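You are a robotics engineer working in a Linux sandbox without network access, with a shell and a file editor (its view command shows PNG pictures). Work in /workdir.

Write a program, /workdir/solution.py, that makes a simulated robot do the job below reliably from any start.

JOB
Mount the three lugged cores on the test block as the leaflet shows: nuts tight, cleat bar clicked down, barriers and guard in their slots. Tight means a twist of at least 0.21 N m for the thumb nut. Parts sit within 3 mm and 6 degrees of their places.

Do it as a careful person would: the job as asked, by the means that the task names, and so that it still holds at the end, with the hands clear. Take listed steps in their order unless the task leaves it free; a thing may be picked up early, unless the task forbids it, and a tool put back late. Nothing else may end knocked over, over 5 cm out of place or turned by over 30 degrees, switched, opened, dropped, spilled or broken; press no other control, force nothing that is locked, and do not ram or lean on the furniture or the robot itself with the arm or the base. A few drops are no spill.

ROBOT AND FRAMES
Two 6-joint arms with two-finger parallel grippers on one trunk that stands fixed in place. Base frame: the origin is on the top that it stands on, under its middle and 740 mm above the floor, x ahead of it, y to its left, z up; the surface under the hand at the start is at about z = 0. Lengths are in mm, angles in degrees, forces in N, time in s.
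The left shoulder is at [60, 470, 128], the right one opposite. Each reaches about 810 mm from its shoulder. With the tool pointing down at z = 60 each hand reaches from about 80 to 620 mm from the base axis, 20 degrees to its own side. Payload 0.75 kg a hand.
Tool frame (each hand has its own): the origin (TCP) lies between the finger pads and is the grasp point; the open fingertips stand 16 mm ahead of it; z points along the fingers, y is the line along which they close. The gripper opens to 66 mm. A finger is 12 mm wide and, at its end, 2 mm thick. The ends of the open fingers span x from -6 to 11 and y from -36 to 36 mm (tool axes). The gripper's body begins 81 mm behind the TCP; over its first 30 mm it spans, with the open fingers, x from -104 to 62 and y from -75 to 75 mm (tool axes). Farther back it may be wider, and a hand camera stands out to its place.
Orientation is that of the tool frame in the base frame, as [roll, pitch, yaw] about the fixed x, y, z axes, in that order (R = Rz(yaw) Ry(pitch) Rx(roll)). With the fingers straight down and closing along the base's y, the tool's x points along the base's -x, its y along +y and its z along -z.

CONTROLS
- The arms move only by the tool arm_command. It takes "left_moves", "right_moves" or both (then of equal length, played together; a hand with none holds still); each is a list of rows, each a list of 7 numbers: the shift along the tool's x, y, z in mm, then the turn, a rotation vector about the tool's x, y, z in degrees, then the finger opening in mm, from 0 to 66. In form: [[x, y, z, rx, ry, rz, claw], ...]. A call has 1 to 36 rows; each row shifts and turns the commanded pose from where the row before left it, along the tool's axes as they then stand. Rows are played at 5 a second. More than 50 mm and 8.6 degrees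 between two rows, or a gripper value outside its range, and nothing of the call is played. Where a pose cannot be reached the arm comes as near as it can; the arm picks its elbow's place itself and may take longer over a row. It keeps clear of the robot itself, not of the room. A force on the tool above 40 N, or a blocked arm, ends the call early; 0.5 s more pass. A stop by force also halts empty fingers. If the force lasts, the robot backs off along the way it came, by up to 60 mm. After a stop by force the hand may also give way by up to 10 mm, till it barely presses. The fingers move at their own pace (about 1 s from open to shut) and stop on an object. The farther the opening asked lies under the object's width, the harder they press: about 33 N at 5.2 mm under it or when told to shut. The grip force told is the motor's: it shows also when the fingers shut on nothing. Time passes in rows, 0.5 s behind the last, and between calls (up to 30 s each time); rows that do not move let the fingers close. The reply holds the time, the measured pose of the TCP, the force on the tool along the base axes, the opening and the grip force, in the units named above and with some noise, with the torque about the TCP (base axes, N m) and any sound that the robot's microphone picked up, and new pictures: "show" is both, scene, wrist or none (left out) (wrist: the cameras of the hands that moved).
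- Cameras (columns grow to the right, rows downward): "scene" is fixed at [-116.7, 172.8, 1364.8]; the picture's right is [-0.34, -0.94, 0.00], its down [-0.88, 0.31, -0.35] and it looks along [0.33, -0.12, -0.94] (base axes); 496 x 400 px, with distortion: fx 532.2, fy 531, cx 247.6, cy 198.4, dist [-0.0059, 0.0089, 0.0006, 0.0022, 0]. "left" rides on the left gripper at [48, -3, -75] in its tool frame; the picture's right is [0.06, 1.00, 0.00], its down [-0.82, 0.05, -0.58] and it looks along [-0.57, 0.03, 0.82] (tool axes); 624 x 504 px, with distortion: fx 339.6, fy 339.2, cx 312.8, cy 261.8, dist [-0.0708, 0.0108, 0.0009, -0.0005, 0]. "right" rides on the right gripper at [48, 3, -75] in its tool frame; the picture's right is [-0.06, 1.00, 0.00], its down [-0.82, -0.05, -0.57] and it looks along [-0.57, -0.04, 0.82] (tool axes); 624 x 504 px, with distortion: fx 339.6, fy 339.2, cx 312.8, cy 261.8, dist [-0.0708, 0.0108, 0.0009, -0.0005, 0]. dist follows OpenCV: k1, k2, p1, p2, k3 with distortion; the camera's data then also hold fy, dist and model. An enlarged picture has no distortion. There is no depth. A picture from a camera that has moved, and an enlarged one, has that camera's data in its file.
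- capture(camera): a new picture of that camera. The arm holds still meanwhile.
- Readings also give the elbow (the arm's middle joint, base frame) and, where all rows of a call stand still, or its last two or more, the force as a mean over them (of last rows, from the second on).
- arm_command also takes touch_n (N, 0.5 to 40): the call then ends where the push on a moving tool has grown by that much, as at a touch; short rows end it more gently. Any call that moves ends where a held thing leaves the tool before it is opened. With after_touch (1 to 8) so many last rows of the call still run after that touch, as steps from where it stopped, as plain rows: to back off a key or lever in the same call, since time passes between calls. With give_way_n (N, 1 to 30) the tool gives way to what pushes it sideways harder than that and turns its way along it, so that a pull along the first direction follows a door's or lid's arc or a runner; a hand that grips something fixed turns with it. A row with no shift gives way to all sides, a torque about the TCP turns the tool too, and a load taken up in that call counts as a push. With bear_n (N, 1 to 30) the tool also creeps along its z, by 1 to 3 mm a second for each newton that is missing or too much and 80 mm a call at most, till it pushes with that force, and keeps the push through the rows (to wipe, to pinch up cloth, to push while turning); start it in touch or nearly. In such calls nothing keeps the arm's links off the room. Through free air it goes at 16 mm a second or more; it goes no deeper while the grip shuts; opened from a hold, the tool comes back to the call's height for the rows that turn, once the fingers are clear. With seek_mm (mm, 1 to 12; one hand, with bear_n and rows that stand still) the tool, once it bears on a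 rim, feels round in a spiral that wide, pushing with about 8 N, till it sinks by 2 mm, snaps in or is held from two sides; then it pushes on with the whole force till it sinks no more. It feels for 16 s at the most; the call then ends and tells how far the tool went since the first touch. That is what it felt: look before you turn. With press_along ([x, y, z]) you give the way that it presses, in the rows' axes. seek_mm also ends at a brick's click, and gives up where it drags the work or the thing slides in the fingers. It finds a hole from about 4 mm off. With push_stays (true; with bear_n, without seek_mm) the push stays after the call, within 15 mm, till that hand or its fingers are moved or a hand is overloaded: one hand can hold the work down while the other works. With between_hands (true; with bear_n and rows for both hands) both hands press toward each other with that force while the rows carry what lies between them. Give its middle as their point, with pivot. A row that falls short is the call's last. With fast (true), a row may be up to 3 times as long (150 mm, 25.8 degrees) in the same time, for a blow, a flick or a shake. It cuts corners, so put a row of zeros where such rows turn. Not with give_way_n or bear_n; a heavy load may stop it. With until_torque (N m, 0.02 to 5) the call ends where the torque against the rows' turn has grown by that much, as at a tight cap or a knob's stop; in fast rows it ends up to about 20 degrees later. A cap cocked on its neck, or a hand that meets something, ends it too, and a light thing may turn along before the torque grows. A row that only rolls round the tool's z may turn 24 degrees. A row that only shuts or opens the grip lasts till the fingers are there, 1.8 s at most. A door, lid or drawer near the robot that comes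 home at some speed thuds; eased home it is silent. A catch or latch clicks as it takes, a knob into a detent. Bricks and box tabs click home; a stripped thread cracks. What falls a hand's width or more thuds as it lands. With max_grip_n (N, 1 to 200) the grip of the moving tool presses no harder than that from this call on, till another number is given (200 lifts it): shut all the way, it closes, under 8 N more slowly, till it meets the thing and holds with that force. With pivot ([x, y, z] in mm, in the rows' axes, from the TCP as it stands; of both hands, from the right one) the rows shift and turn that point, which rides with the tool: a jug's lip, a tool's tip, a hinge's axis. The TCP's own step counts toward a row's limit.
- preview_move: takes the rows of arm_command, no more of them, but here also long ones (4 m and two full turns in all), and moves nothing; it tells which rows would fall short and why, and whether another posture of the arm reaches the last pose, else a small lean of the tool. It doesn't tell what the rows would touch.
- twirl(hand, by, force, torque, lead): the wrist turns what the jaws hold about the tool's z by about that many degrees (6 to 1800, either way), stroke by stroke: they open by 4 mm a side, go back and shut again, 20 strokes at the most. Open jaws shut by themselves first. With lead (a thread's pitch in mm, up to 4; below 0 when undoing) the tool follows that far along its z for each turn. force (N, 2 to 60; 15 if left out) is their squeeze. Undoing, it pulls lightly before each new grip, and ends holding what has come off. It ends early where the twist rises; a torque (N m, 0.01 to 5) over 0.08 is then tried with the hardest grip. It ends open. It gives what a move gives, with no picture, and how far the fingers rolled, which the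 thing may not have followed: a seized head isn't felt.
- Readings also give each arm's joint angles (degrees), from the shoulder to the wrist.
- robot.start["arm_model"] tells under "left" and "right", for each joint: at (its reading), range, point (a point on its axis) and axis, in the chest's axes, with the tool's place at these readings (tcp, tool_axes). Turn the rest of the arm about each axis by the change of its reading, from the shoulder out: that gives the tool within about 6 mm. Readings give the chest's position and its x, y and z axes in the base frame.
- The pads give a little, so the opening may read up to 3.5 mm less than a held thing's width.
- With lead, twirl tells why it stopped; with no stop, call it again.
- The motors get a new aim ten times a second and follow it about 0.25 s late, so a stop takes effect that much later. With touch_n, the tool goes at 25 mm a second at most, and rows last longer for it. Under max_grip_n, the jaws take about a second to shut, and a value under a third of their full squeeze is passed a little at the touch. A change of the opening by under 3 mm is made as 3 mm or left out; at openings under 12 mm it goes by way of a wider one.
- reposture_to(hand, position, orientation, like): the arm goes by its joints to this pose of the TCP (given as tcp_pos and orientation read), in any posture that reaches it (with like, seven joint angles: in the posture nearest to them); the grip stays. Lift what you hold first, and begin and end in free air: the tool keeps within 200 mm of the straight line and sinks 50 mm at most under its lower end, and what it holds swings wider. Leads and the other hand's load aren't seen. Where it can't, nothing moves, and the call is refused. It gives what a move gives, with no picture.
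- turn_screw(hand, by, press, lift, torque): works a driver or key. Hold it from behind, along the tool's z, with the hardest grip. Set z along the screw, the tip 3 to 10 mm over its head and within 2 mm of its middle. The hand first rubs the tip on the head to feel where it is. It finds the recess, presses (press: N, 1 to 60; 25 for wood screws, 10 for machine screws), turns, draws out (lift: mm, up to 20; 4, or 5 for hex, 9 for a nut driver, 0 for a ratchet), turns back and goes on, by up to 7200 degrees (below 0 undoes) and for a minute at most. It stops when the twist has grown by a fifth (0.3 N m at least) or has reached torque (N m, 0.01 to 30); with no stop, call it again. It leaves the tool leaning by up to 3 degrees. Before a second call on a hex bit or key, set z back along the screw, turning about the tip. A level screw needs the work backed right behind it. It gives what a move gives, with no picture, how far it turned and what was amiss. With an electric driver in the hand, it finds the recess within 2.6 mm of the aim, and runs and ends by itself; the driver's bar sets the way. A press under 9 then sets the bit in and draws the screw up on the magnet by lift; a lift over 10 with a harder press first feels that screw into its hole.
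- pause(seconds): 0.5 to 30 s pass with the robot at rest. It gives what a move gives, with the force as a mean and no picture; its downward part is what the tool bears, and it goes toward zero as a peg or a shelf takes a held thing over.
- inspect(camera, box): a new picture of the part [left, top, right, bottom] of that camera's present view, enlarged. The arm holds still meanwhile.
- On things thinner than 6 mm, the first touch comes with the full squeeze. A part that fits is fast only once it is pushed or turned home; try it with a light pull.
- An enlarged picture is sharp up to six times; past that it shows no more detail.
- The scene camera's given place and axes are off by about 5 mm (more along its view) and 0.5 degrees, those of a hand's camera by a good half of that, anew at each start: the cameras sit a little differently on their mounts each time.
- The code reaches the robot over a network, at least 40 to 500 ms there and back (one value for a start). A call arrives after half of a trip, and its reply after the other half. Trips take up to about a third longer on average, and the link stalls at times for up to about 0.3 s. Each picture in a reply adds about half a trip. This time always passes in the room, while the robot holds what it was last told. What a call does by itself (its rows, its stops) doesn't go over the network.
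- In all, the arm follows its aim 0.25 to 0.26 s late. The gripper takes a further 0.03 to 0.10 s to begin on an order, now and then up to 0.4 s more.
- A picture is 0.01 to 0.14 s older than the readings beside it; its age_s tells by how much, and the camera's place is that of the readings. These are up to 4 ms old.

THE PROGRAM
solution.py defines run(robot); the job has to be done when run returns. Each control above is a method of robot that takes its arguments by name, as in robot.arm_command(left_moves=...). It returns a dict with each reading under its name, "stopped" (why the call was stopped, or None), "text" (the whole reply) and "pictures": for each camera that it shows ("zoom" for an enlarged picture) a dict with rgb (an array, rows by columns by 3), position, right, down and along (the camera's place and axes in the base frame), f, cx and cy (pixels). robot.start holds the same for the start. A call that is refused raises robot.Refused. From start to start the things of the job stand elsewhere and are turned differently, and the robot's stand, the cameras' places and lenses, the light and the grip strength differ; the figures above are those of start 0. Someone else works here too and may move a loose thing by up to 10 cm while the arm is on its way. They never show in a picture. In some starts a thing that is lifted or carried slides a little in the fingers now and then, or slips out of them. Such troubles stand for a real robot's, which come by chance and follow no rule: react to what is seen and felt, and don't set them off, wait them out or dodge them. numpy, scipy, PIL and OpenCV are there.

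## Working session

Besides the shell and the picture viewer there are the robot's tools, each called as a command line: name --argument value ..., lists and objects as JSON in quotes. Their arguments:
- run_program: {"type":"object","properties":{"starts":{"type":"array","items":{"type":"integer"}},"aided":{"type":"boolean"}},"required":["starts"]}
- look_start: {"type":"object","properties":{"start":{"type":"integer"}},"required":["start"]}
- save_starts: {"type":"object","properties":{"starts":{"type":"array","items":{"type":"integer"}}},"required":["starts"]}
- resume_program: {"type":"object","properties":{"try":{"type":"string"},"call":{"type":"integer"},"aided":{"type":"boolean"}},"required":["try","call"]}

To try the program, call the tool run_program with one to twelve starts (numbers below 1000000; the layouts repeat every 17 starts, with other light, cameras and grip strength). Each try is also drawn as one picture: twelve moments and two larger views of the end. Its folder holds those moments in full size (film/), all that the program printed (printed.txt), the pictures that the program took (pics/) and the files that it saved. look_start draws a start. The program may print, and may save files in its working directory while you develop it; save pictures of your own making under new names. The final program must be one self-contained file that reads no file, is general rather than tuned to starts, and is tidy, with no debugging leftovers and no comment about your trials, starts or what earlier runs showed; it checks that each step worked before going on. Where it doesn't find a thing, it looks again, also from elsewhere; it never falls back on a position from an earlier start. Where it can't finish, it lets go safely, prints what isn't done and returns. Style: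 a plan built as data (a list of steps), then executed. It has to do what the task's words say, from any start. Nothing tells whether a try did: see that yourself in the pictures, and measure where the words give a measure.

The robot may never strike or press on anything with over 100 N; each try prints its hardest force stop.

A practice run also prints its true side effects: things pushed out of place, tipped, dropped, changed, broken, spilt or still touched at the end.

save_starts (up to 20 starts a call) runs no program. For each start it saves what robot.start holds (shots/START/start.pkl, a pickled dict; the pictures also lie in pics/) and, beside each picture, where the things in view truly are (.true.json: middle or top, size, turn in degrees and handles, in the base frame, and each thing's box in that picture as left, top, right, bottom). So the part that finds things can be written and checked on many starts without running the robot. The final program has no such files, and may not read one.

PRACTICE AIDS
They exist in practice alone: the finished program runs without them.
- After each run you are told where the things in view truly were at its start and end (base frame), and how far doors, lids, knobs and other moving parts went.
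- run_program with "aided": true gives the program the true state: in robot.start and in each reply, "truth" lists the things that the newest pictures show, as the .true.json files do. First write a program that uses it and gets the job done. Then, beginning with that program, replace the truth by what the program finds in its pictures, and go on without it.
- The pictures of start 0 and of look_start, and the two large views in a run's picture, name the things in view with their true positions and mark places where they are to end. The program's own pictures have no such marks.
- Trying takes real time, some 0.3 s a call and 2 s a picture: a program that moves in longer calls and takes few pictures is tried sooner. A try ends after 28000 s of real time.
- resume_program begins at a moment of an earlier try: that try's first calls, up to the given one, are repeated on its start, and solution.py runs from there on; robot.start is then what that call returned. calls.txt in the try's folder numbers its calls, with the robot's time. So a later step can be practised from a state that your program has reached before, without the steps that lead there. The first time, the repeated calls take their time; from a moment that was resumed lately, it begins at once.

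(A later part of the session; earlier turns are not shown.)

```bash
cd /workdir && cat src/b_vision.py src/c_shapes.py
```

```text
# ------------------------------------------------------------------------------------- pictures

def ramp(values, zero, one):
    return np.clip((values - zero) / (one - zero), 0, 1)


class Picture:
    """A picture with its lens and the camera's pose in the base frame."""

    def __init__(self, data, table=None):
        self.table = table
        self.image = np.asarray(data["rgb"], np.float32)
        self.height, self.width = self.image.shape[:2]
        self.focal = np.array([data["f"], data.get("fy", data["f"])], float)
        self.centre = np.array([data["cx"], data["cy"]], float)
        self.distortion = np.asarray(data.get("dist", np.zeros(5)), float)
        left, _, right = np.linalg.svd(np.array([data["right"], data["down"], data["along"]]).T)
        self.pose = shift(*data["position"])
        self.pose[:3, :3] = left @ right
        self.hidden = np.zeros((self.height, self.width), np.uint8)

    def project(self, points):
        """Pixels of points given in the camera's frame."""
        depth = np.maximum(points[..., 2], 1.0)
        x, y = np.clip(points[..., 0] / depth, -1.6, 1.6), np.clip(points[..., 1] / depth, -1.6, 1.6)
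        k1, k2, p1, p2, k3 = self.distortion
        r2 = x * x + y * y
        scale = 1 + r2 * (k1 + r2 * (k2 + r2 * k3))
        bent = np.stack([x * scale + 2 * p1 * x * y + p2 * (r2 + 2 * x * x),
                         y * scale + p1 * (r2 + 2 * y * y) + 2 * p2 * x * y], -1)
        return bent * self.focal + self.centre

    def pixels(self, points):
        """Pixels of points given in the base frame."""
        return self.project(apply(inverse(self.pose), points))

    def shows(self, pixels, margin=3):
        u, v = np.round(pixels[..., 0]).astype(int), np.round(pixels[..., 1]).astype(int)
        inside = (u >= margin) & (u < self.width - margin) & (v >= margin) & (v < self.height - margin)
        return inside & (self.hidden[v.clip(0, self.height - 1), u.clip(0, self.width - 1)] == 0)

    def colours(self, pixels):
        grid = pixels.astype(np.float32)
        return cv2.remap(self.image, grid[..., 0], grid[..., 1], cv2.INTER_LINEAR,
                         borderMode=cv2.BORDER_REPLICATE)

    def hide(self, bodies):
        """Marks convex bodies, given by their corners in the base frame, as hiding the view."""
        for corners in apply(inverse(self.pose), bodies):
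            if corners[:, 2].min() > 10:
                hull = cv2.convexHull(np.round(self.project(corners)).astype(np.int32))
                cv2.fillConvexPoly(self.hidden, hull, 1)

    def without(self, bodies):
        """A copy with some more bodies masked."""
        picture = copy.copy(self)
        picture.hidden = self.hidden.copy()
        picture.hide(bodies)
        return picture

    def changes_since(self, earlier):
        """A copy that shows only what differs from an earlier picture of the same fixed camera."""
        now, then = (np.log(cv2.GaussianBlur(view.image / view.table, (0, 0), 1) + 0.1) for view in (self, earlier))
        picture = copy.copy(self)
        picture.hidden = cv2.erode(np.uint8(abs(now - then).max(2) < 0.12), np.ones((3, 3)))
        return picture

    def table_colour(self):
        """The commonest of the bright colours where the table is in view."""
        pixels = self.pixels(grid(np.arange(60, 480, 6), np.arange(-450, 450, 6), [0]))
        colours = self.colours(pixels[self.shows(pixels)][None])[0]
        return np.median(colours[colours[:, 1] > 0.65 * np.percentile(colours[:, 1], 90)], axis=0)

    @cached_property
    def paints(self):
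        """For each paint, how much each pixel looks like it, judged against the table's colour."""
        r, g, b = np.log(cv2.GaussianBlur(self.image, (0, 0), 0.6) / self.table + 0.04).transpose(2, 0, 1)
        red, blue, light = r - g, b - g, (r + g + b) / 3
        green = ramp(red, -0.08, -0.22) * ramp(blue, 0.25, 0.1)
        wood = ramp(red, 0.03, 0.09) * ramp(red, 0.36, 0.26) * ramp(blue, -0.45, -0.3) * ramp(light, -0.05, -0.15)
        return {"red": ramp(red, 0.3, 0.6) * ramp(r, -0.7, -0.45),
                "yellow": ramp(0.4 * light - blue, 0.07, 0.2) * ramp(red, 0.55, 0.4) * ramp(red, -0.25, -0.1),
                "blue": ramp(blue, 0.25, 0.45) * ramp(red, -0.08, -0.22),
                "green": green, "wood": wood, "wood or green": np.minimum(wood + green, 1),
                "dark": ramp(light, -0.22, -0.42),
                "black": ramp(light, -0.3, -0.55) * ramp(abs(red + 0.05), 0.3, 0.17) * ramp(blue, -0.2, -0.05),
                "white": ramp(blue, 0.025, 0.075) * ramp(light, -0.45, -0.25) * ramp(abs(red), 0.3, 0.2)}


# ---------------------------------------------------------------------------------- edge models

BRIGHT, DARK, EITHER = np.ones(3), -np.ones(3), NONE


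class Shape:
    """Points along the visible edges of a rigid thing, and boxes that fill it, in its own frame.

    Each point has a tangent, an outward direction, the colour step expected from outside to
    inside, and the normals of the two faces that meet there. An outline point counts where just
    one of these faces is seen, any other point where both are. A point with a radius stands for
    the outline of a tube round it.
    """

    def __init__(self, skin=0.0):
        self.skin = skin
        self.table = np.zeros((0, 20))
        self.boxes = np.zeros((0, 2, 3))
        self.spots = []

    def add(self, points, tangent, out, step, faces, outline=False, radius=0.0):
        columns = [np.broadcast_to(v, points.shape) for v in (points, tangent, out, unit(step), *faces)]
        extra = np.broadcast_to([float(outline), radius], (len(points), 2))
        self.table = np.vstack([self.table, np.hstack(columns + [extra])])

    def line(self, a, b, count, out, step, faces=(Z, Z), outline=False, radius=0.0):
        a, b = np.array(a, float), np.array(b, float)
        points = a + (b - a) * np.linspace(0, 1, count + 2)[1:-1, None]
        self.add(points, unit(b - a), out, step, faces, outline, radius)

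    def rectangle(self, centre, half, counts, step, face=Z):
        for along, across in ((0, 1), (1, 0)):
            for sign in (-1, 1):
                out, reach = sign * np.eye(3)[across], half[along] * np.eye(3)[along]
                middle = np.array(centre) + half[across] * out
                self.line(middle - reach, middle + reach, counts[along], out, step, (face, face))

    def ring(self, centre, radius, count, step, axis=Z, slopes=(0, 0), outline=False):
        """A circle where two faces meet, whose normals lean outward from the axis by so many degrees."""
        first = unit(np.cross(axis, (0.3, 0.5, 0.8)))
        angles = np.linspace(0, 2 * np.pi, count, endpoint=False)[:, None]
        radial = np.cos(angles) * first + np.sin(angles) * np.cross(axis, first)
        faces = [np.cos(slope) * axis + np.sin(slope) * radial for slope in np.radians(slopes)]
        self.add(np.array(centre) + radius * radial, np.cross(axis, radial), sum(faces) if outline else radial,
                 step, faces, outline)

    def tube(self, a, b, radius, count, step):
        self.line(a, b, count, NONE, step, (NONE, NONE), radius=radius)
        self.line(b, a, count, NONE, step, (NONE, NONE), radius=radius)

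    def slab(self, low, high, counts, step, chamfer=0.0):
        """The outline of a box with chamfered edges, with so many points along x, y and z."""
        middle, half, axes = np.add(low, high) / 2, np.subtract(high, low) / 2, np.eye(3)
        for along, first, second in itertools.permutations(range(3)):
            for a, b in itertools.product((-1, 1), repeat=2):
                face, other = a * axes[first], b * axes[second]
                centre = middle + half[first] * face + (half[second] - chamfer) * other
                reach = (half[along] - chamfer) * axes[along]
                self.line(centre - reach, centre + reach, counts[along], face + other, step,
                          (face, unit(face + other)), True)
        self.fill(np.add(low, chamfer), np.subtract(high, chamfer))

    def fill(self, low, high):
        self.boxes = np.concatenate([self.boxes, [[low, high]]])

    @property
    def bulk(self):
        """Boxes that take in the whole thing."""
        return self.boxes + [[-self.skin], [self.skin]]

    @property
    def outer_box(self):
        return np.array([[self.bulk.min((0, 1)), self.bulk.max((0, 1))]])

    def paint(self, paint, weight, xs, ys, z):
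        """Spots that show a paint, or with a weight below zero, that don't."""
        points = grid(xs, ys, [z])
        self.spots += [(paint, weight / len(points), point) for point in points]

    @property
    def main_paints(self):
        totals = {}
        for paint, weight, _ in self.spots:
            totals[paint] = totals.get(paint, 0) + max(weight, 0)
        return [paint for paint, total in totals.items() if total > 0.25]

    def heights(self, pose):
        """The heights of the lowest and the highest edge point."""
        z = apply(pose, self.table[:, :3])[:, 2]
        girth = self.table[:, 19] * np.sqrt(np.maximum(1 - (self.table[:, 3:6] @ pose[2, :3]) ** 2, 0))
        return (z - girth).min(), (z + girth).max()

    def edges(self, eye):
        """Edge points, their outward directions and which of them face an eye."""
        points, tangent, out, _, first, second = np.split(self.table[:, :18], 6, axis=1)
        outline, radius = self.table[:, 18] > 0, self.table[:, 19:]
        ray = points - eye
        across = ray - tangent * np.sum(ray * tangent, 1, keepdims=True)
        sine = np.minimum(radius / np.linalg.norm(across, axis=1, keepdims=True), 0.9)
        side = unit(np.cross(tangent, ray)) * np.sqrt(1 - sine ** 2) - unit(across) * sine
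        a, b = -np.sum(unit(ray) * first, 1), -np.sum(unit(ray) * second, 1)
        facing = np.where(outline, a * b < 0, np.minimum(a, b) > 0.12) | (radius[:, 0] > 0)
        return points + radius * side, np.where(radius > 0, side, out), facing

    def covers(self, eye, points, grow):
        """Which points lie behind this thing, as seen from an eye."""
        ray = eye - points
        length = np.linalg.norm(ray, axis=1)
        ray = unit(ray) + 1e-9
        a = (self.boxes[:, None, 0] - grow - points) / ray
        b = (self.boxes[:, None, 1] + grow - points) / ray
        enter, leave = np.minimum(a, b).max(2), np.maximum(a, b).min(2)
        return ((leave > np.maximum(enter, 1.5)) & (enter < length)).any(0)


@dataclass
class Fit:
    """A pose fitted to pictures: how many edge points were in view, and how many were met."""
    pose: np.ndarray
    seen: int = 0
    met: int = 0
    information: np.ndarray = None

    @property
    def share(self):
        return self.met / max(self.seen, 1)

    @property
    def merit(self):
        return self.met * self.share

    def pixels_from(self, pose):
        """About how many pixels the edges lie from where another pose has them."""
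        twist = between(pose, self.pose)
        return 0.8 * np.sqrt(twist @ self.information @ twist / max(self.met, 1))


def seen_from(information, frame):
    """The information about a thing's pose, from what is known along the axes of a frame on it."""
    axes, to_frame = frame[:3, :3].T, np.zeros((6, 6))
    to_frame[:3, :3] = to_frame[3:, 3:] = axes
    to_frame[:3, 3:] = axes @ np.cross(np.eye(3), frame[:3, 3]).T * np.pi / 180
    return to_frame.T @ information @ to_frame


def edges_in_view(shape, pose, picture, others=()):
    """Rows, points, pixels and pixel normals of the shape's edge points that a picture shows."""
    to_camera = inverse(picture.pose) @ pose
    eye = inverse(to_camera)[:3, 3]
    points, out, facing = shape.edges(eye)
    rows = np.flatnonzero(facing)
    seen = apply(to_camera, points[rows])
    rows = rows[(seen[:, 2] > 15) & picture.shows(picture.project(seen))]
    rows = rows[~shape.covers(eye, points[rows], -0.3)]
    for other, place in others:
        there = inverse(place)
        rows = rows[~other.covers(apply(there, picture.pose[:3, 3]), apply(there @ pose, points[rows]), 1.0)]
    points = points[rows]
    pixels, ahead, outside = (picture.project(apply(to_camera, points + 0.1 * d))
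                              for d in (NONE, shape.table[rows, 3:6], out[rows]))
    normals = unit(ahead - pixels)[:, ::-1] * (1, -1)
    normals *= np.where(np.sum(normals * (outside - pixels), 1) < 0, -1, 1)[:, None]
    return rows, points, pixels, normals


def nearest_steps(picture, pixels, normals, steps, reach):
    """Offset along each normal to the likeliest colour step of the expected kind, and its strength."""
    offsets = np.arange(-reach - 1.5, reach + 1.6, 0.5)
    line = pixels[:, None] + offsets[:, None] * normals[:, None]
    aside = (normals[:, ::-1] * (1, -1))[:, None]
    profile = sum(picture.colours(line + k * aside) for k in (-1, 0, 1)) / 3
    change, offsets = profile[:, :-4] - profile[:, 4:], offsets[2:-2]
    height = np.where(steps.any(1)[:, None], np.sum(change * steps[:, None], 2), np.linalg.norm(change, axis=2))
    strength = height / (np.linalg.norm(profile[:, :-4] + profile[:, 4:], axis=2) / 2 + 60)
    peak = np.zeros(height.shape, bool)
    peak[:, 1:-1] = (height[:, 1:-1] >= height[:, :-2]) & (height[:, 1:-1] > height[:, 2:])
    merit = np.sqrt(np.where(peak & (strength > 0.04), strength, 0)) * np.exp(-0.5 * (offsets / reach) ** 2)
    i, j = np.arange(len(pixels)), merit.argmax(1).clip(1, len(offsets) - 2)
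    before, top, after = height[i, j - 1], height[i, j], height[i, j + 1]
    fine = np.clip(0.5 * (before - after) / np.minimum(before - 2 * top + after, -1e-6), -1, 1)
    return offsets[j] + 0.5 * fine, np.where(merit[i, j] > 0, strength[i, j], 0)


def edge_jacobian(picture, to_camera, points, normals):
    """Pixels along the normals for each mm and degree that the thing moves along its own axes."""
    seen = apply(to_camera, points)
    pixels = picture.project(seen)
    slope = np.stack([np.sum((picture.project(seen + 0.01 * axis) - pixels) * normals, 1) / 0.01
                      for axis in to_camera[:3, :3].T], 1)
    return pixels, np.c_[slope, np.cross(points, slope) * np.pi / 180]


def fit_shape(shape, pictures, guess, prior, reaches=(8, 5, 3, 2), others=(), start=None):
    """Moves a shape from a guess, which is as sure as the prior, onto the edges in the pictures."""
    pose = guess if start is None else start
    for reach in reaches:
        matches = []
        for picture in pictures:
            rows, points, pixels, normals = edges_in_view(shape, pose, picture, others)
            if len(rows):
                offsets, strength = nearest_steps(picture, pixels, normals, shape.table[rows, 9:12], reach)
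                matches.append((picture, points, pixels + offsets[:, None] * normals, normals, strength))
        if not matches:
            return Fit(pose)
        strength = np.concatenate([match[4] for match in matches])
        for limit in np.geomspace(1.5 * reach, max(reach / 2.5, 1.1), 3):
< truncated lines 296-324 >
...ip(sums, yaws):
        places = apply(turn(2, yaw), [point for _, _, point in shape.spots])[:, :2]
        for (paint, weight, point), (i, j) in zip(shape.spots, np.round(places / step).astype(int) + border):
            layer = layers[paint, point[2]][:, i:i + counts[0], j:j + counts[1]]
            total += np.float32([weight, max(weight, 0)])[:, None, None] * layer
    return sums[:, 0], sums[:, 1]


def find_shape(shape, picture, low, high, step, yaws, z=0.0, count=1):
    """The likeliest level poses of a shape between two corners, each with its score, best first."""
    def rate(*area):
        score, shown = paint_scores(shape, picture, *area, z)
        return score / (0.3 + 0.7 * np.maximum(shown, 0.3))

    scores, turns, found = rate(low, high, step, yaws), np.arange(-4, 5), []
    for _ in range(count):
        k, i, j = np.unravel_index(scores.argmax(), scores.shape)
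        corner, fine_yaws = np.add(low, (step * (i - 1), step * (j - 1))), yaws[k] + turns
        fine = rate(corner, corner + 2 * step, step / 3, fine_yaws)
        fine = cv2.blur(fine.transpose(1, 2, 0), (3, 3)).transpose(2, 0, 1) - 1e-4 * abs(turns)[:, None, None]
        m, a, b = np.unravel_index(fine.argmax(), fine.shape)
        found.append((float(fine.max()), level(*corner + np.multiply((a, b), step / 3), z, fine_yaws[m])))
        near = int(26 / step)
        scores[:, max(i - near, 0):i + near + 1, max(j - near, 0):j + near + 1] = -1
    return sorted(found, key=lambda item: -item[0])


def paint_at(pictures, paint, points):
    """How well the pictures that have a clear view of each point agree that it shows a paint."""
    total = views = 0
    for picture in pictures:
        pixels = picture.pixels(points)
        u, v = np.moveaxis(np.round(pixels).astype(int).clip(0, (picture.width - 1, picture.height - 1)), -1, 0)
        clear = picture.shows(pixels)
        total, views = total + clear * picture.paints[paint][v, u], views + clear
    return (total / np.maximum(views, min(len(pictures), 2))) ** 2


def paint_blobs(shape, pictures, low, high):
    """Paints and points of the patches of a box that show one of a shape's paints, largest first."""
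    axes = [np.arange(a, b + 1, 4) for a, b in zip(low, high)]
    points, blobs = grid(*axes), []
    for paint in shape.main_paints:
        painted = paint_at(pictures, paint, points).reshape([len(axis) for axis in axes]) > 0.3
        labels = ndimage.label(painted, np.ones((3, 3, 3)))[0].ravel()
        blobs += [(paint, points[labels == label]) for label in np.flatnonzero(np.bincount(labels) > 7) if label]
    return sorted(blobs, key=lambda blob: -len(blob[1]))


def poses_on_blob(shape, pictures, blob, rests, count=70, swarm=1600):
    """Differing poses that put a shape's paints where the pictures have them.

    A swarm of poses climbs toward a better match; half of them lie in one of the given ways on the
    table, and the others in any way.
    """
    random, middle = np.random.default_rng(0), shape.outer_box[0].mean(0)
    paints, weights, spots = (np.array(column) for column in zip(*shape.spots))
    spots, level_ones = spots - middle, np.arange(swarm) < swarm // 2

    def rate(turns, places):
        points = places[:, None] + spots @ turns.transpose(0, 2, 1)
        lowest = (places[:, None, 2] + turns[:, 2] @ (corners_of(shape.boxes).reshape(-1, 3) - middle).T).min(1)
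        return np.minimum(lowest + 2, 0) / 20 + sum(
            paint_at(pictures, paint, points[:, paints == paint]) @ weights[paints == paint] for paint in set(paints))

    lying = np.array([turn(2, random.uniform(0, 360)) @ rests[k % len(rests)] for k in range(swarm)])
    turns = np.where(level_ones[:, None, None], lying[:, :3, :3], Rotation.random(swarm, random).as_matrix())
    anchors = random.choice(spots[(paints == blob[0]) & (weights > 0)], swarm)
    places = random.choice(blob[1], swarm) - (turns @ anchors[..., None])[..., 0]
    places[level_ones, 2] = lying[level_ones, 2] @ np.r_[middle, 1]
    scores, freedom = rate(turns, places), np.where(level_ones[:, None], (12, 12, 0, 0, 0, 20), (9, 9, 9, 15, 15, 15))
    for scale in np.geomspace(1, 0.1, 30):
        steps = random.normal(size=(swarm, 6)) * freedom * scale
        tried = Rotation.from_rotvec(steps[:, 3:], degrees=True).as_matrix() @ turns, places + steps[:, :3]
        rated = rate(*tried)
        better = rated > scores
        turns[better], places[better], scores[better] = tried[0][better], tried[1][better], rated[better]
    marks, poses = np.c_[places / 14, turns[..., 2] / 0.3], []
    while len(poses) < count and scores.max() > 0.1:
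        best = scores.argmax()
        poses.append(shift(*places[best] - turns[best] @ middle))
        poses[-1][:3, :3] = turns[best]
        scores[np.linalg.norm(marks - marks[best], axis=1) < 1] = 0
    return poses


def fit_anyhow(shape, pictures, starts, lookalikes, others):
    """The best fit from many starts, tried again from all round that one; overlaps count against a fit."""
    random, middle = np.random.default_rng(0), shift(*shape.outer_box[0].mean(0))
    prior, around = seen_from(sureness(10, 20), middle), solids([(pose, other.boxes) for other, pose in others])

    def merit(fit):
        room = min(clearance(solids([(fit.pose, shape.boxes)]), around), shape.heights(fit.pose)[0])
        return fit.merit * (1 - 0.3 * ramp(room, -1.5, -4) - 0.3 * ramp(room, 6, 12))

    fits = [fit_shape(shape, pictures, start, prior, (12, 8, 5, 3, 2), others) for start in starts]
    best = max(fits, key=merit, default=Fit(np.eye(4)))
    fits += [fit_shape(shape, pictures, best.pose @ alike, prior, (8, 5, 3, 2), others) for alike in lookalikes]
    for _ in range(3):
        fits.sort(key=merit, reverse=True)
        fits += [fit_shape(shape, pictures, fit.pose @ middle @ to_pose(random.normal(size=6) * (2, 2, 2, 8, 8, 8))
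                           @ inverse(middle), prior, (8, 5, 3, 2, 2), others) for fit in fits[:4] * 2]
    return max(fits, key=merit, default=best)
# --------------------------------------------------------------------------------------- things

STEP_TO = {"red": (2, -1, -1), "yellow": (1, 0.8, -1.8), "blue": (-1, -0.4, 1.4),
           "brass": (1, 0.2, -1.55), "green": (-1, 1, 0), "wood": (0.4, -1, -0.6)}
PHASES = {"red": -75.0, "yellow": 0.0, "blue": 75.0}
STUD_Y, SEAT_Z = 45.0, 32.0
SADDLE_Y, SADDLE_TOP, PIN_X = -60.0, 50.0, 37.5
INNER_SLOT, OUTER_SLOT, SLOT_FLOOR, SLOT_TOP = 37.5, 112.5, 12.0, 26.0
LUG_HOLE, LUG_THICKNESS, HOLDER_SLOT = 63.0, 4.0, 30.0


def block_shape():
    """The test block: x along the row of studs, y toward the studs, z up from the table."""
    shape = Shape(1)
    shape.rectangle((0, 0, 9.7), (130, 94.95), (24, 18), DARK)
    shape.fill((-130, -95, 0), (130, 95, 9))
    for (paint, x), step in zip(PHASES.items(), ((120, 15, 17), (130, 120, 0), (-20, 20, 92))):
        shape.rectangle((x, -22, 12.55), (14.15, 14.15), (7, 7), step)
        shape.ring((x, STUD_Y, 31.7), 11.8, 24, (1, 0.5, -1.5))
        shape.ring((x, STUD_Y, 45.5), 2.85, 10, BRIGHT)
        shape.fill((x - 3.5, STUD_Y - 3.5, 0), (x + 3.5, STUD_Y + 3.5, 44))
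        shape.fill((x - 11, STUD_Y - 11, 0), (x + 11, STUD_Y + 11, 29))
        shape.paint(paint, 0.12, (x - 7, x + 7), (-28, -16), 12)
        shape.paint("yellow", 0.05, (x - 6, x + 6), (STUD_Y,), SEAT_Z)
    for side in (-1, 1):
        for x in (side * INNER_SLOT, side * OUTER_SLOT):
            shape.rectangle((x, STUD_Y, SLOT_TOP), (6.3, 39.2), (2, 14), BRIGHT)
            shape.rectangle((x, STUD_Y, SLOT_TOP), (4.1, 37.15), (2, 14), DARK)
            shape.fill((x - 6, STUD_Y - 39, 0), (x + 6, STUD_Y + 39, SLOT_TOP - 1))
        shape.ring((side * PIN_X, SADDLE_Y, 61.2), 2.5, 12, BRIGHT)
        shape.fill((side * PIN_X - 3, SADDLE_Y - 3, 0), (side * PIN_X + 3, SADDLE_Y + 3, 60))
        for x, half, count in ((side * 37.5, 25.4, 12), (side * 94.9, 7.8, 4)):
            shape.rectangle((x, SADDLE_Y, 50.35), (half, 9.1), (count, 4), BRIGHT)
            shape.fill((x - half, SADDLE_Y - 9, 0), (x + half, SADDLE_Y + 9, SADDLE_TOP - 1))
    shape.paint("dark", 0.3, (-120, -50, 50, 120), (-88, -25, -3), 12)
    shape.paint("dark", 0.19, (-95, -56, -19, 19, 56, 95), (88,), 12)
    shape.paint("dark", -0.25, (-141, 141), (-70, 0, 70), 12)
    shape.paint("dark", -0.25, (-100, 0, 100), (-106, 106), 12)
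    return shape


def core_shape(paint):
    """A core: y toward the lug, z up from its underside."""
    shape, step = Shape(2.5), STEP_TO[paint]
    shape.tube((0, -75, 9), (0, 10.5, 9), 8.85, 24, step)
    shape.ring((0, -75, 9), 8.3, 24, step, -Y, (0, 90), outline=True)
    shape.ring((0, 10.5, 9), 8.3, 24, step, Y, (0, 90), outline=True)
    shape.ring((0, 10.5, 9), 8.3, 24, step, Y, (0, 90))
    shape.rectangle((0, 60.2, 3.5), (10.6, 14.3), (6, 8), EITHER)
    shape.ring((0, LUG_HOLE, 3.5), 5.0, 16, DARK)
    shape.fill((-6, -74, 3), (6, 40, 15))
    shape.fill((-10, 46, 0), (10, 74, 2.5))
    shape.paint(paint, 0.85, (-3, 3), np.linspace(-69, 5, 5), 12)
    shape.paint(paint, -0.6, (-15, 15), (-65, -32, 0), 12)
    shape.paint(paint, -0.6, (0,), (-83, -90, 19, 28), 12)
    shape.paint("white", 0.15, (-7, 7), (51, 70), 4)
    return shape


def nut_shape():
    """A thumb nut: z up from its hub to its knurled head."""
    shape, step = Shape(1), STEP_TO["brass"]
    shape.ring((0, 0, 18), 13.2, 40, step, Z, (0, 45), outline=True)
    shape.ring((0, 0, 16.8), 14.4, 40, step, Z, (45, 90), outline=True)
    shape.ring((0, 0, 6.4), 14.4, 40, step, -Z, (0, 90), outline=True)
    shape.tube((0, 0, 6.4), (0, 0, 16.8), 14.4, 5, step)
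    shape.ring((0, 0, 17.8), 4.9, 16, DARK)
    shape.ring((0, 0, 0), 8.6, 30, EITHER, -Z, (0, 90), outline=True)
    shape.tube((0, 0, 0.5), (0, 0, 6), 8.9, 2, EITHER)
    shape.ring((0, 0, 0.5), 4.4, 16, DARK, -Z)
    for x, y in ((0.7, 0.7), (0.92, 0.38), (0.38, 0.92)):
        for radius, low, high in ((14.2, 6.6, 17), (8.4, 0.8, 7)):
            shape.fill((-x * radius, -y * radius, low), (x * radius, y * radius, high))
    for angle in np.radians(np.arange(0, 360, 45)):
        shape.paint("yellow", 1 / 8, (10 * np.cos(angle),), (10 * np.sin(angle),), 16)
        shape.paint("yellow", -2 / 8, (23 * np.cos(angle),), (23 * np.sin(angle),), 12)
    return shape


def bar_shape():
    """The cleat bar: x along it."""
    shape = Shape(1)
    shape.slab((-104.7, -11, 0.5), (104.7, 11, 11), (40, 4, 0), DARK)
    shape.rectangle((0, 0, 24), (20, 6), (10, 3), BRIGHT)
    shape.fill((-21, -7, 5), (21, 7, 22))
    for side in (-1, 1):
        shape.ring((side * PIN_X, 0, 11), 5.5, 16, DARK)
        shape.line((-104, side * 11, 11), (104, side * 11, 11), 40, side * Y, BRIGHT, (Z, side * Y))
    shape.paint("black", 1, np.linspace(-98, 98, 8), (-5, 5), 8)
    shape.paint("black", -0.8, np.linspace(-90, 90, 5), (-20, 20), 8)
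    shape.paint("black", -0.5, (-114, 114), (0,), 8)
    return shape


def barrier_shape():
    """A barrier: x across it, z up from its foot."""
    shape = Shape(0.5)
    shape.slab((-1.9, -34.8, 0), (1.9, 34.8, 59.8), (1, 16, 14), STEP_TO["green"], 0.4)
    shape.rectangle((0, 0, 60), (1.35, 34.4), (0, 8), BRIGHT)
    for z in (58, 45, 30):
        shape.paint("green", 1 / 3, (0,), np.linspace(-30, 30, 5), z)
    return shape


def guard_shape():
    """The guard: x from leg to leg, z up from its feet."""
    shape = Shape(2)
    shape.slab((-25, -8, 70), (25, 8, 94), (16, 10, 8), DARK, 3)
    for side in (-1, 1):
        shape.rectangle((0, side * 31, 70.2), (112, 3), (20, 0), STEP_TO["yellow"])
        shape.fill((side * OUTER_SLOT - 2, -35, 0), (side * OUTER_SLOT + 2, 35, 66))
    shape.fill((-114, -35, 66), (114, 35, 68))
    shape.paint("yellow", 0.7, np.linspace(-106, 106, 6), (-31, 31), 70)
    shape.paint("yellow", -0.5, np.linspace(-90, 90, 3), (-43, -19, 19, 43), 70)
    shape.paint("yellow", -0.2, (-120, 120), (-31, 31), 70)
    shape.paint("black", 0.3, (-18, 0, 18), (-3, 3), 85)
    shape.paint("black", -0.2, (-42, 42), (0,), 85)
    return shape


def fallen_core_shape(paint):
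    shape = core_shape(paint)
    shape.rectangle((0, 60.2, 0.3), (10.6, 14.3), (6, 8), EITHER, -Z)
    shape.ring((0, LUG_HOLE, 0.3), 5.0, 16, DARK, -Z)
    return shape


def fallen_bar_shape():
    shape = bar_shape()
    shape.slab((-22, -8, 11), (22, 8, 24), (10, 3, 3), DARK, 2)
    for side in (-1, 1):
        shape.ring((side * PIN_X, 0, 0.5), 5.5, 16, EITHER, -Z)
    return shape


def fallen_barrier_shape():
    shape = Shape(0.5)
    shape.slab((-1.9, -34.8, 0.2), (1.9, 34.8, 59.8), (0, 16, 14), STEP_TO["green"], 0.4)
    for z in (5, 30, 55):
        shape.paint("green", 1 / 3, (0,), (-29, 0, 29), z)
    return shape


def fallen_guard_shape():
    shape = guard_shape()
    shape.slab((-114.5, -35, 66), (114.5, 35, 70), (24, 0, 0), EITHER, 0.3)
    for side in (-1, 1):
        shape.slab((side * OUTER_SLOT - 2, -35, 0), (side * OUTER_SLOT + 2, 35, 66), (0, 10, 10), EITHER, 0.3)
    return shape


def holder_shape():
    """The barriers' holder: its slots lie across x."""
    shape = Shape(1)
    shape.slab((-60, -45, 0), (60, 45, 12), (24, 18, 0), STEP_TO["wood"], 0.5)
    for x in (-HOLDER_SLOT, HOLDER_SLOT):
        shape.rectangle((x, 0, SLOT_TOP), (4.1, 37.15), (2, 10), DARK)
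        shape.fill((x - 6, -39, 0), (x + 6, 39, SLOT_TOP - 1))
    shape.paint("wood or green", 0.9, (-52, -8, 8, 52), (-37, -12, 12, 37), 12)
    shape.paint("green", 0.2, (-HOLDER_SLOT, HOLDER_SLOT), (-28, -10, 10, 28), 66)
    shape.paint("wood", -0.6, (-69, 69), (-30, 0, 30), 12)
    shape.paint("wood", -0.6, (-45, 0, 45), (-54, 54), 12)
    return shape


def leaflet_shape():
    """The leaflet on its stand: x along it, its face looking toward -y."""
    shape = Shape(6)
    for share in (0.02, 0.2, 0.47, 0.8, 0.97):
        y, z = -86 + 150 * share, round(265 * share)
        shape.paint("white", 0.2, np.linspace(-204, 204, 9), (y,), z)
        shape.paint("white", -0.15, (-222, 222), (y,), z)
    shape.paint("white", -0.4, np.linspace(-180, 180, 5), (-98,), 0)
    shape.paint("white", -0.2, np.linspace(-180, 180, 5), (72,), 278)
    for z in range(0, 265, 19):
        shape.fill((-210, -96 + 150 * z / 265, z), (210, 96, z + 19))
    return shape


FINGER_TIP = 16.0


def finger_corners(opening, side):
    """Along a finger's outline in its camera: the outer edge, the tip and the inner edge."""
    corners = np.array([(14.4, 16.15, -14), (8.8, 1.65, 16), (8.8, 0, 16), (-1.1, 0, 16), (-20.85, 5.4, -39)])
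    return (corners + (0, opening / 2, 0)) * (1, side, 1)


def fingers_shape(opening):
    shape = Shape()
    for side in (-1, 1):
        outer, back, front, rear, inner = finger_corners(opening, side)
        shape.line(outer, back, 16, X, DARK, (-Z, -Z))
        shape.line(back, front, 2, X, DARK, (-Z, -Z))
        shape.line(front, rear, 8, -side * Y, DARK, (-Z, -Z))
        shape.line(rear, inner, 24, -side * Y, DARK, (X, X))
    return shape
```

```bash
cd /workdir && sed -n 290,330p src/b_vision.py; cat src/e_parts.py
```

```text
                offsets, strength = nearest_steps(picture, pixels, normals, shape.table[rows, 9:12], reach)
                matches.append((picture, points, pixels + offsets[:, None] * normals, normals, strength))
        if not matches:
            return Fit(pose)
        strength = np.concatenate([match[4] for match in matches])
        for limit in np.geomspace(1.5 * reach, max(reach / 2.5, 1.1), 3):
            errors, slopes = [], []
            for picture, points, targets, normals, _ in matches:
                pixels, slope = edge_jacobian(picture, inverse(picture.pose) @ pose, points, normals)
                errors.append(np.sum((targets - pixels) * normals, 1))
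                slopes.append(slope)
            errors, slopes = np.concatenate(errors), np.concatenate(slopes)
            weights = (np.minimum(strength / 0.12, 1) * np.maximum(1 - (errors / limit) ** 2, 0) ** 2
                       / max(0.8, limit / 2.5) ** 2)
            information = slopes.T @ (slopes * weights[:, None])
            pull = slopes.T @ (weights * errors) - prior @ between(guess, pose)
            pose = pose @ to_pose(np.linalg.solve(information + prior, pull))
    return Fit(pose, len(errors), int(np.sum((strength > 0) & (abs(errors) < 1.1))), information)


# --------------------------------------------------------------------------------- colour search

def paint_scores(shape, picture, low, high, step, yaws, z):
    """Scores of a level shape at each yaw and place of a grid, and how much of it is in view."""
    border = int(max(np.hypot(*point[:2]) for _, _, point in shape.spots) / step) + 2
    counts = np.round(np.subtract(high, low) / step).astype(int) + 1
    xs, ys = (low[k] + step * np.arange(-border, counts[k] + border) for k in (0, 1))
    layers = {}
    for paint, height in {(paint, point[2]) for paint, _, point in shape.spots}:
        pixels = picture.pixels(grid(xs, ys, [z + height])).reshape(len(xs), len(ys), 2).astype(np.float32)
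        shown = picture.shows(pixels).astype(np.float32)
        layers[paint, height] = np.stack([cv2.remap(picture.paints[paint].astype(np.float32), pixels, None,
                                                    cv2.INTER_LINEAR) * shown, shown])
    sums = np.zeros((len(yaws), 2, *counts), np.float32)
    for total, yaw in zip(sums, yaws):
        places = apply(turn(2, yaw), [point for _, _, point in shape.spots])[:, :2]
        for (paint, weight, point), (i, j) in zip(shape.spots, np.round(places / step).astype(int) + border):
            layer = layers[paint, point[2]][:, i:i + counts[0], j:j + counts[1]]
            total += np.float32([weight, max(weight, 0)])[:, None, None] * layer
    return sums[:, 0], sums[:, 1]

# ---------------------------------------------------------------------------------------- parts

ROUGH = 5.0


@dataclass(eq=False)
class Grasp:
    """The tool's pose in a part's frame, the part's width there, and how awkward that hold is.

    One that costs ROUGH or more will do to move a part about, but not to fit it.
    """
    pose: np.ndarray
    width: float
    cost: float


def grasps_at(point, yaw, width, pitches, cost=0.0, rolls=(0,), depth=5.0, ahead=3.0):
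    """Holds that pinch a point so deep inside the fingertips, with the tool leaning in various ways."""
    return [Grasp(level(*point, yaw) @ DOWN @ turn(0, roll) @ turn(1, pitch)
                  @ shift(-ahead, 0, depth - abs(roll) / 6 - FINGER_TIP),
                  width, cost + abs(pitch) / 25 + ROUGH * bool(roll))
            for pitch in sorted({sign * pitch for pitch in pitches for sign in (-1, 1)}) for roll in rolls]


@dataclass
class Pinch:
    """Holds for a fallen part: the fingers close along a frame's y axis and come from any side."""
    frame: np.ndarray
    width: float
    cost: float = 0.0
    depth: float = 5.0
    aheads: tuple = (3.0,)
    pitches: tuple = tuple(np.arange(0, 360, 7.5))

    def grasps(self):
        return [Grasp(self.frame @ turn(2, yaw) @ DOWN @ turn(1, pitch) @ shift(-ahead, 0, self.depth - FINGER_TIP),
                      self.width, self.cost) for yaw, pitch, ahead in grid((0, 180), self.pitches, self.aheads)]


@dataclass
class Fallen:
    """What it takes to set a part upright again: its edges as seen from any side, the holds that it
    offers, and the turns in which it may be let go on the way, the upright one first."""
    shape: Shape
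    pinches: list
    turns: list

    @cached_property
    def grasps(self):
        body = solids([(np.eye(4), self.shape.boxes)])
        return [grasp for pinch in self.pinches for grasp in pinch.grasps()
                if clearance(solids([(grasp.pose, gripper_boxes(round(grasp.width) + 2))]), body) > 0]

    @cached_property
    def rests(self):
        """The part on the table in each of those turns, above the origin."""
        middle = self.shape.outer_box[0].mean(0)
        poses = [turned @ shift(*-middle) for turned in self.turns]
        return [shift(z=-self.shape.heights(pose)[0]) @ pose for pose in poses]


@dataclass(eq=False)
class Kind:
    """A sort of part.

    period: it looks the same after this turn. least_score, least_share: of a colour match that is
    worth a closer look, and of its edges that this has to meet. entry: how far above its place it
    meets the block. lead: its point that has to go in first. yaw_play: how exactly it has to be
    turned for that. clear: how far above a grasp the fingertips are clear of it. lookalikes: poses
    relative to it that a picture may be taken for.
    """
    name: str
    shape: Shape
    grasps: list
    fallen: Fallen
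    period: float
    least_score: float
    least_share: float
    count: int = 1
    entry: float = 0.0
    lead: tuple = (0, 0, 0)
    yaw_play: float = 1.0
    clear: float = 16.0
    lookalikes: list = field(default_factory=list)

    @property
    def middle(self):
        return self.shape.outer_box[0].mean(0)

    @property
    def yaws(self):
        return np.arange(0, self.period, 6 if self.period > 90 else 90)

    def edges_at(self, pose):
        return self.shape if tilt_of(pose) < 15 else self.fallen.shape

    def accepts(self, fit):
        return fit.share > self.least_share and fit.met > 25

    def turns(self, pose):
        return [pose @ turn(2, yaw) for yaw in np.arange(0, 360, self.period)]

    def nearest_turn(self, pose, like):
        """The same placing of the part, described by the frame that is nearest to another."""
        yaw = yaw_of(inverse(pose) @ like)
        return pose @ turn(2, yaw if self is NUT else yaw - wrap(yaw, self.period))


@dataclass(eq=False)
class Part:
    """One part: its pose if that is known, and the name of the step that has mounted it, if one has."""
    kind: Kind
    pose: np.ndarray = None
    mounted: str = ""
    doubtful: bool = False
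    fallen: bool = False
    last_seen: np.ndarray = None
    failed_holds: list = field(default_factory=list)


LEANS = (0, 8, 14, 20, 27, 34, 40, 46, 52)
ALONG_X, ALONG_Z, TIP_CORNERS = turn(2, 90), turn(0, 90), (0.4, 3.8, 7.3)
CORE_GRASPS = [grasp for y, yaw, cost in ((-2, 90, 0), (-2, -90, 2.5), (-32, 90, ROUGH), (-32, -90, ROUGH))
               for grasp in grasps_at((0, y, 9), yaw, 18, LEANS, cost, rolls=(0, -12, 12))]
CORE_PINCHES = [Pinch(shift(0, y, 9) @ turn(1, roll) @ ALONG_X, 14 if y > 10 else 18, abs(y + 10) / 20, 2.5,
                      pitches=(0, -18, 18, -36, 36)) for y, roll in grid((-2, -32, -66, 31), np.arange(0, 360, 10))]
LUG_PINCHES = [Pinch(shift(0, LUG_HOLE, 2) @ ALONG_X, 21, 5, 3), Pinch(shift(0, LUG_HOLE, 2) @ ALONG_Z, 4, 5, 3)]
CORE_LOOKALIKES = [about((0, -32.25, 9), turn(2, yaw) @ turn(1, roll))
                   for yaw, roll in grid((0, 180), range(0, 360, 30))]
CORE_TURNS = [turn(1, roll) for roll in (0, 35, -35, 100, -100, 130, -130, 180)]
NUT_GRASPS = [replace(grasp, cost=grasp.cost + ramp(grasp.pose[0, 2], 0.4, 0.8))
              for grasp in grasps_at((0, 0, 12), 0, 29, (*LEANS, 24, 30), ahead=1)]
CORES = {paint: Kind(f"{paint} core", core_shape(paint), CORE_GRASPS,
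                     Fallen(fallen_core_shape(paint), CORE_PINCHES + LUG_PINCHES, CORE_TURNS),
                     360, 0.55, 0.75, entry=18, lead=(0, 40, 0), yaw_play=0.6, lookalikes=CORE_LOOKALIKES)
         for paint in PHASES}
NUT = Kind("thumb nut", nut_shape(), NUT_GRASPS,
           Fallen(nut_shape(),
                  [Pinch(shift(z=12), 29, depth=4), Pinch(shift(z=9.5), 29, 0.3, 3),
                   Pinch(shift(z=2.5), 18, 4, 2, TIP_CORNERS), Pinch(shift(z=9) @ ALONG_Z, 18, 1.5, 2, pitches=(0,))],
                  [turn(0, roll) for roll in (0, 90, 180)]),
           6, 0.55, 0.75, count=3, entry=3, yaw_play=5, lookalikes=[about((0, 0, 12), turn(0, 180))])
BAR = Kind("cleat bar", bar_shape(),
           grasps_at((0, 0, 20), 0, 16, LEANS, depth=4) + grasps_at((0, 0, 20), 90, 44, LEANS, 2, depth=4),
           Fallen(fallen_bar_shape(),
                  [Pinch(shift(z=18.5) @ ALONG_X, 44, depth=4), Pinch(shift(z=20), 16, depth=4),
                   Pinch(shift(z=12) @ ALONG_Z, 24, 0.5, 3), Pinch(shift(z=5.5), 22, 0.5, 3),
                   Pinch(shift(60, 0, 5.5) @ ALONG_Z, 11, 2, 3), Pinch(shift(60, 0, 5.5), 22, 2, 3)],
                  [turn(0, roll) for roll in (0, 45, 90, 140, 180)]),
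           180, 0.6, 0.68, entry=12, yaw_play=0.6, clear=13,
           lookalikes=[about((0, 0, 5.5), turn(0, roll)) for roll in range(45, 360, 45)])
BARRIER = Kind("barrier", barrier_shape(), grasps_at((0, 0, 42), 90, 4, LEANS, depth=9),
               Fallen(fallen_barrier_shape(),
                      [Pinch(shift(z=30) @ ALONG_X, 4, depth=-12),
                       *(Pinch(shift(0, y, 30) @ ALONG_Z, 60, 1 + abs(y) / 20, 0.7, TIP_CORNERS)
                         for y in (0, -24, 24))],
                      [np.eye(4), turn(0, 90), turn(1, 90)]),
               180, 0.3, 0.55, count=2, entry=14, clear=30, lookalikes=[about((0, 0, 30), turn(0, 90))])
GUARD = Kind("guard", guard_shape(), grasps_at((0, 0, 82), 0, 16, LEANS) + grasps_at((0, 0, 82), 90, 50, LEANS, 2),
             Fallen(fallen_guard_shape(),
                    [Pinch(shift(z=83) @ ALONG_X, 50), Pinch(shift(z=83), 16),
                     Pinch(shift(OUTER_SLOT, 0, 33) @ ALONG_X, 4, 3, -10)],
                    [turn(0, roll) for roll in (0, 90, 140, 180)]),
             180, 0.55, 0.75, entry=14, yaw_play=0.3, clear=20)
HOLDER = Kind("holder", holder_shape(), [], None, 180, 0.4, 0.55)
KINDS = (GUARD, HOLDER, BARRIER, BAR, *CORES.values(), NUT)
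BLOCK, LEAFLET = block_shape(), leaflet_shape()
BLOCK_PAINTS = np.array([box for x in PHASES.values()
                         for box in ([(x - 15, -37, 12), (x + 15, -7, 13)],
                                     [(x - 13, STUD_Y - 13, 27), (x + 13, STUD_Y + 13, 33)])])

WORK_ROOM = np.array([[(-135, -100, 0), (135, 100, 120)]], float)
TABLE_LOW, TABLE_HIGH = (-80, -680), (680, 680)
STAND = np.array([[(-45, -45, 0), (45, 45, 80)], [(-175, -55, 640), (-55, 55, 770)]]
                 + [[(-38 - 0.3 * z, -22, z + 80), (22 - 0.3 * z, 22, z + 140)] for z in range(0, 560, 60)]
                 + [box for y in (-470, 470) for box in ([(-45, y - 105, 0), (165, y + 105, 25)],
                                                         [(-150, y - 55, 0), (130, y + 55, 75)])], float)
```

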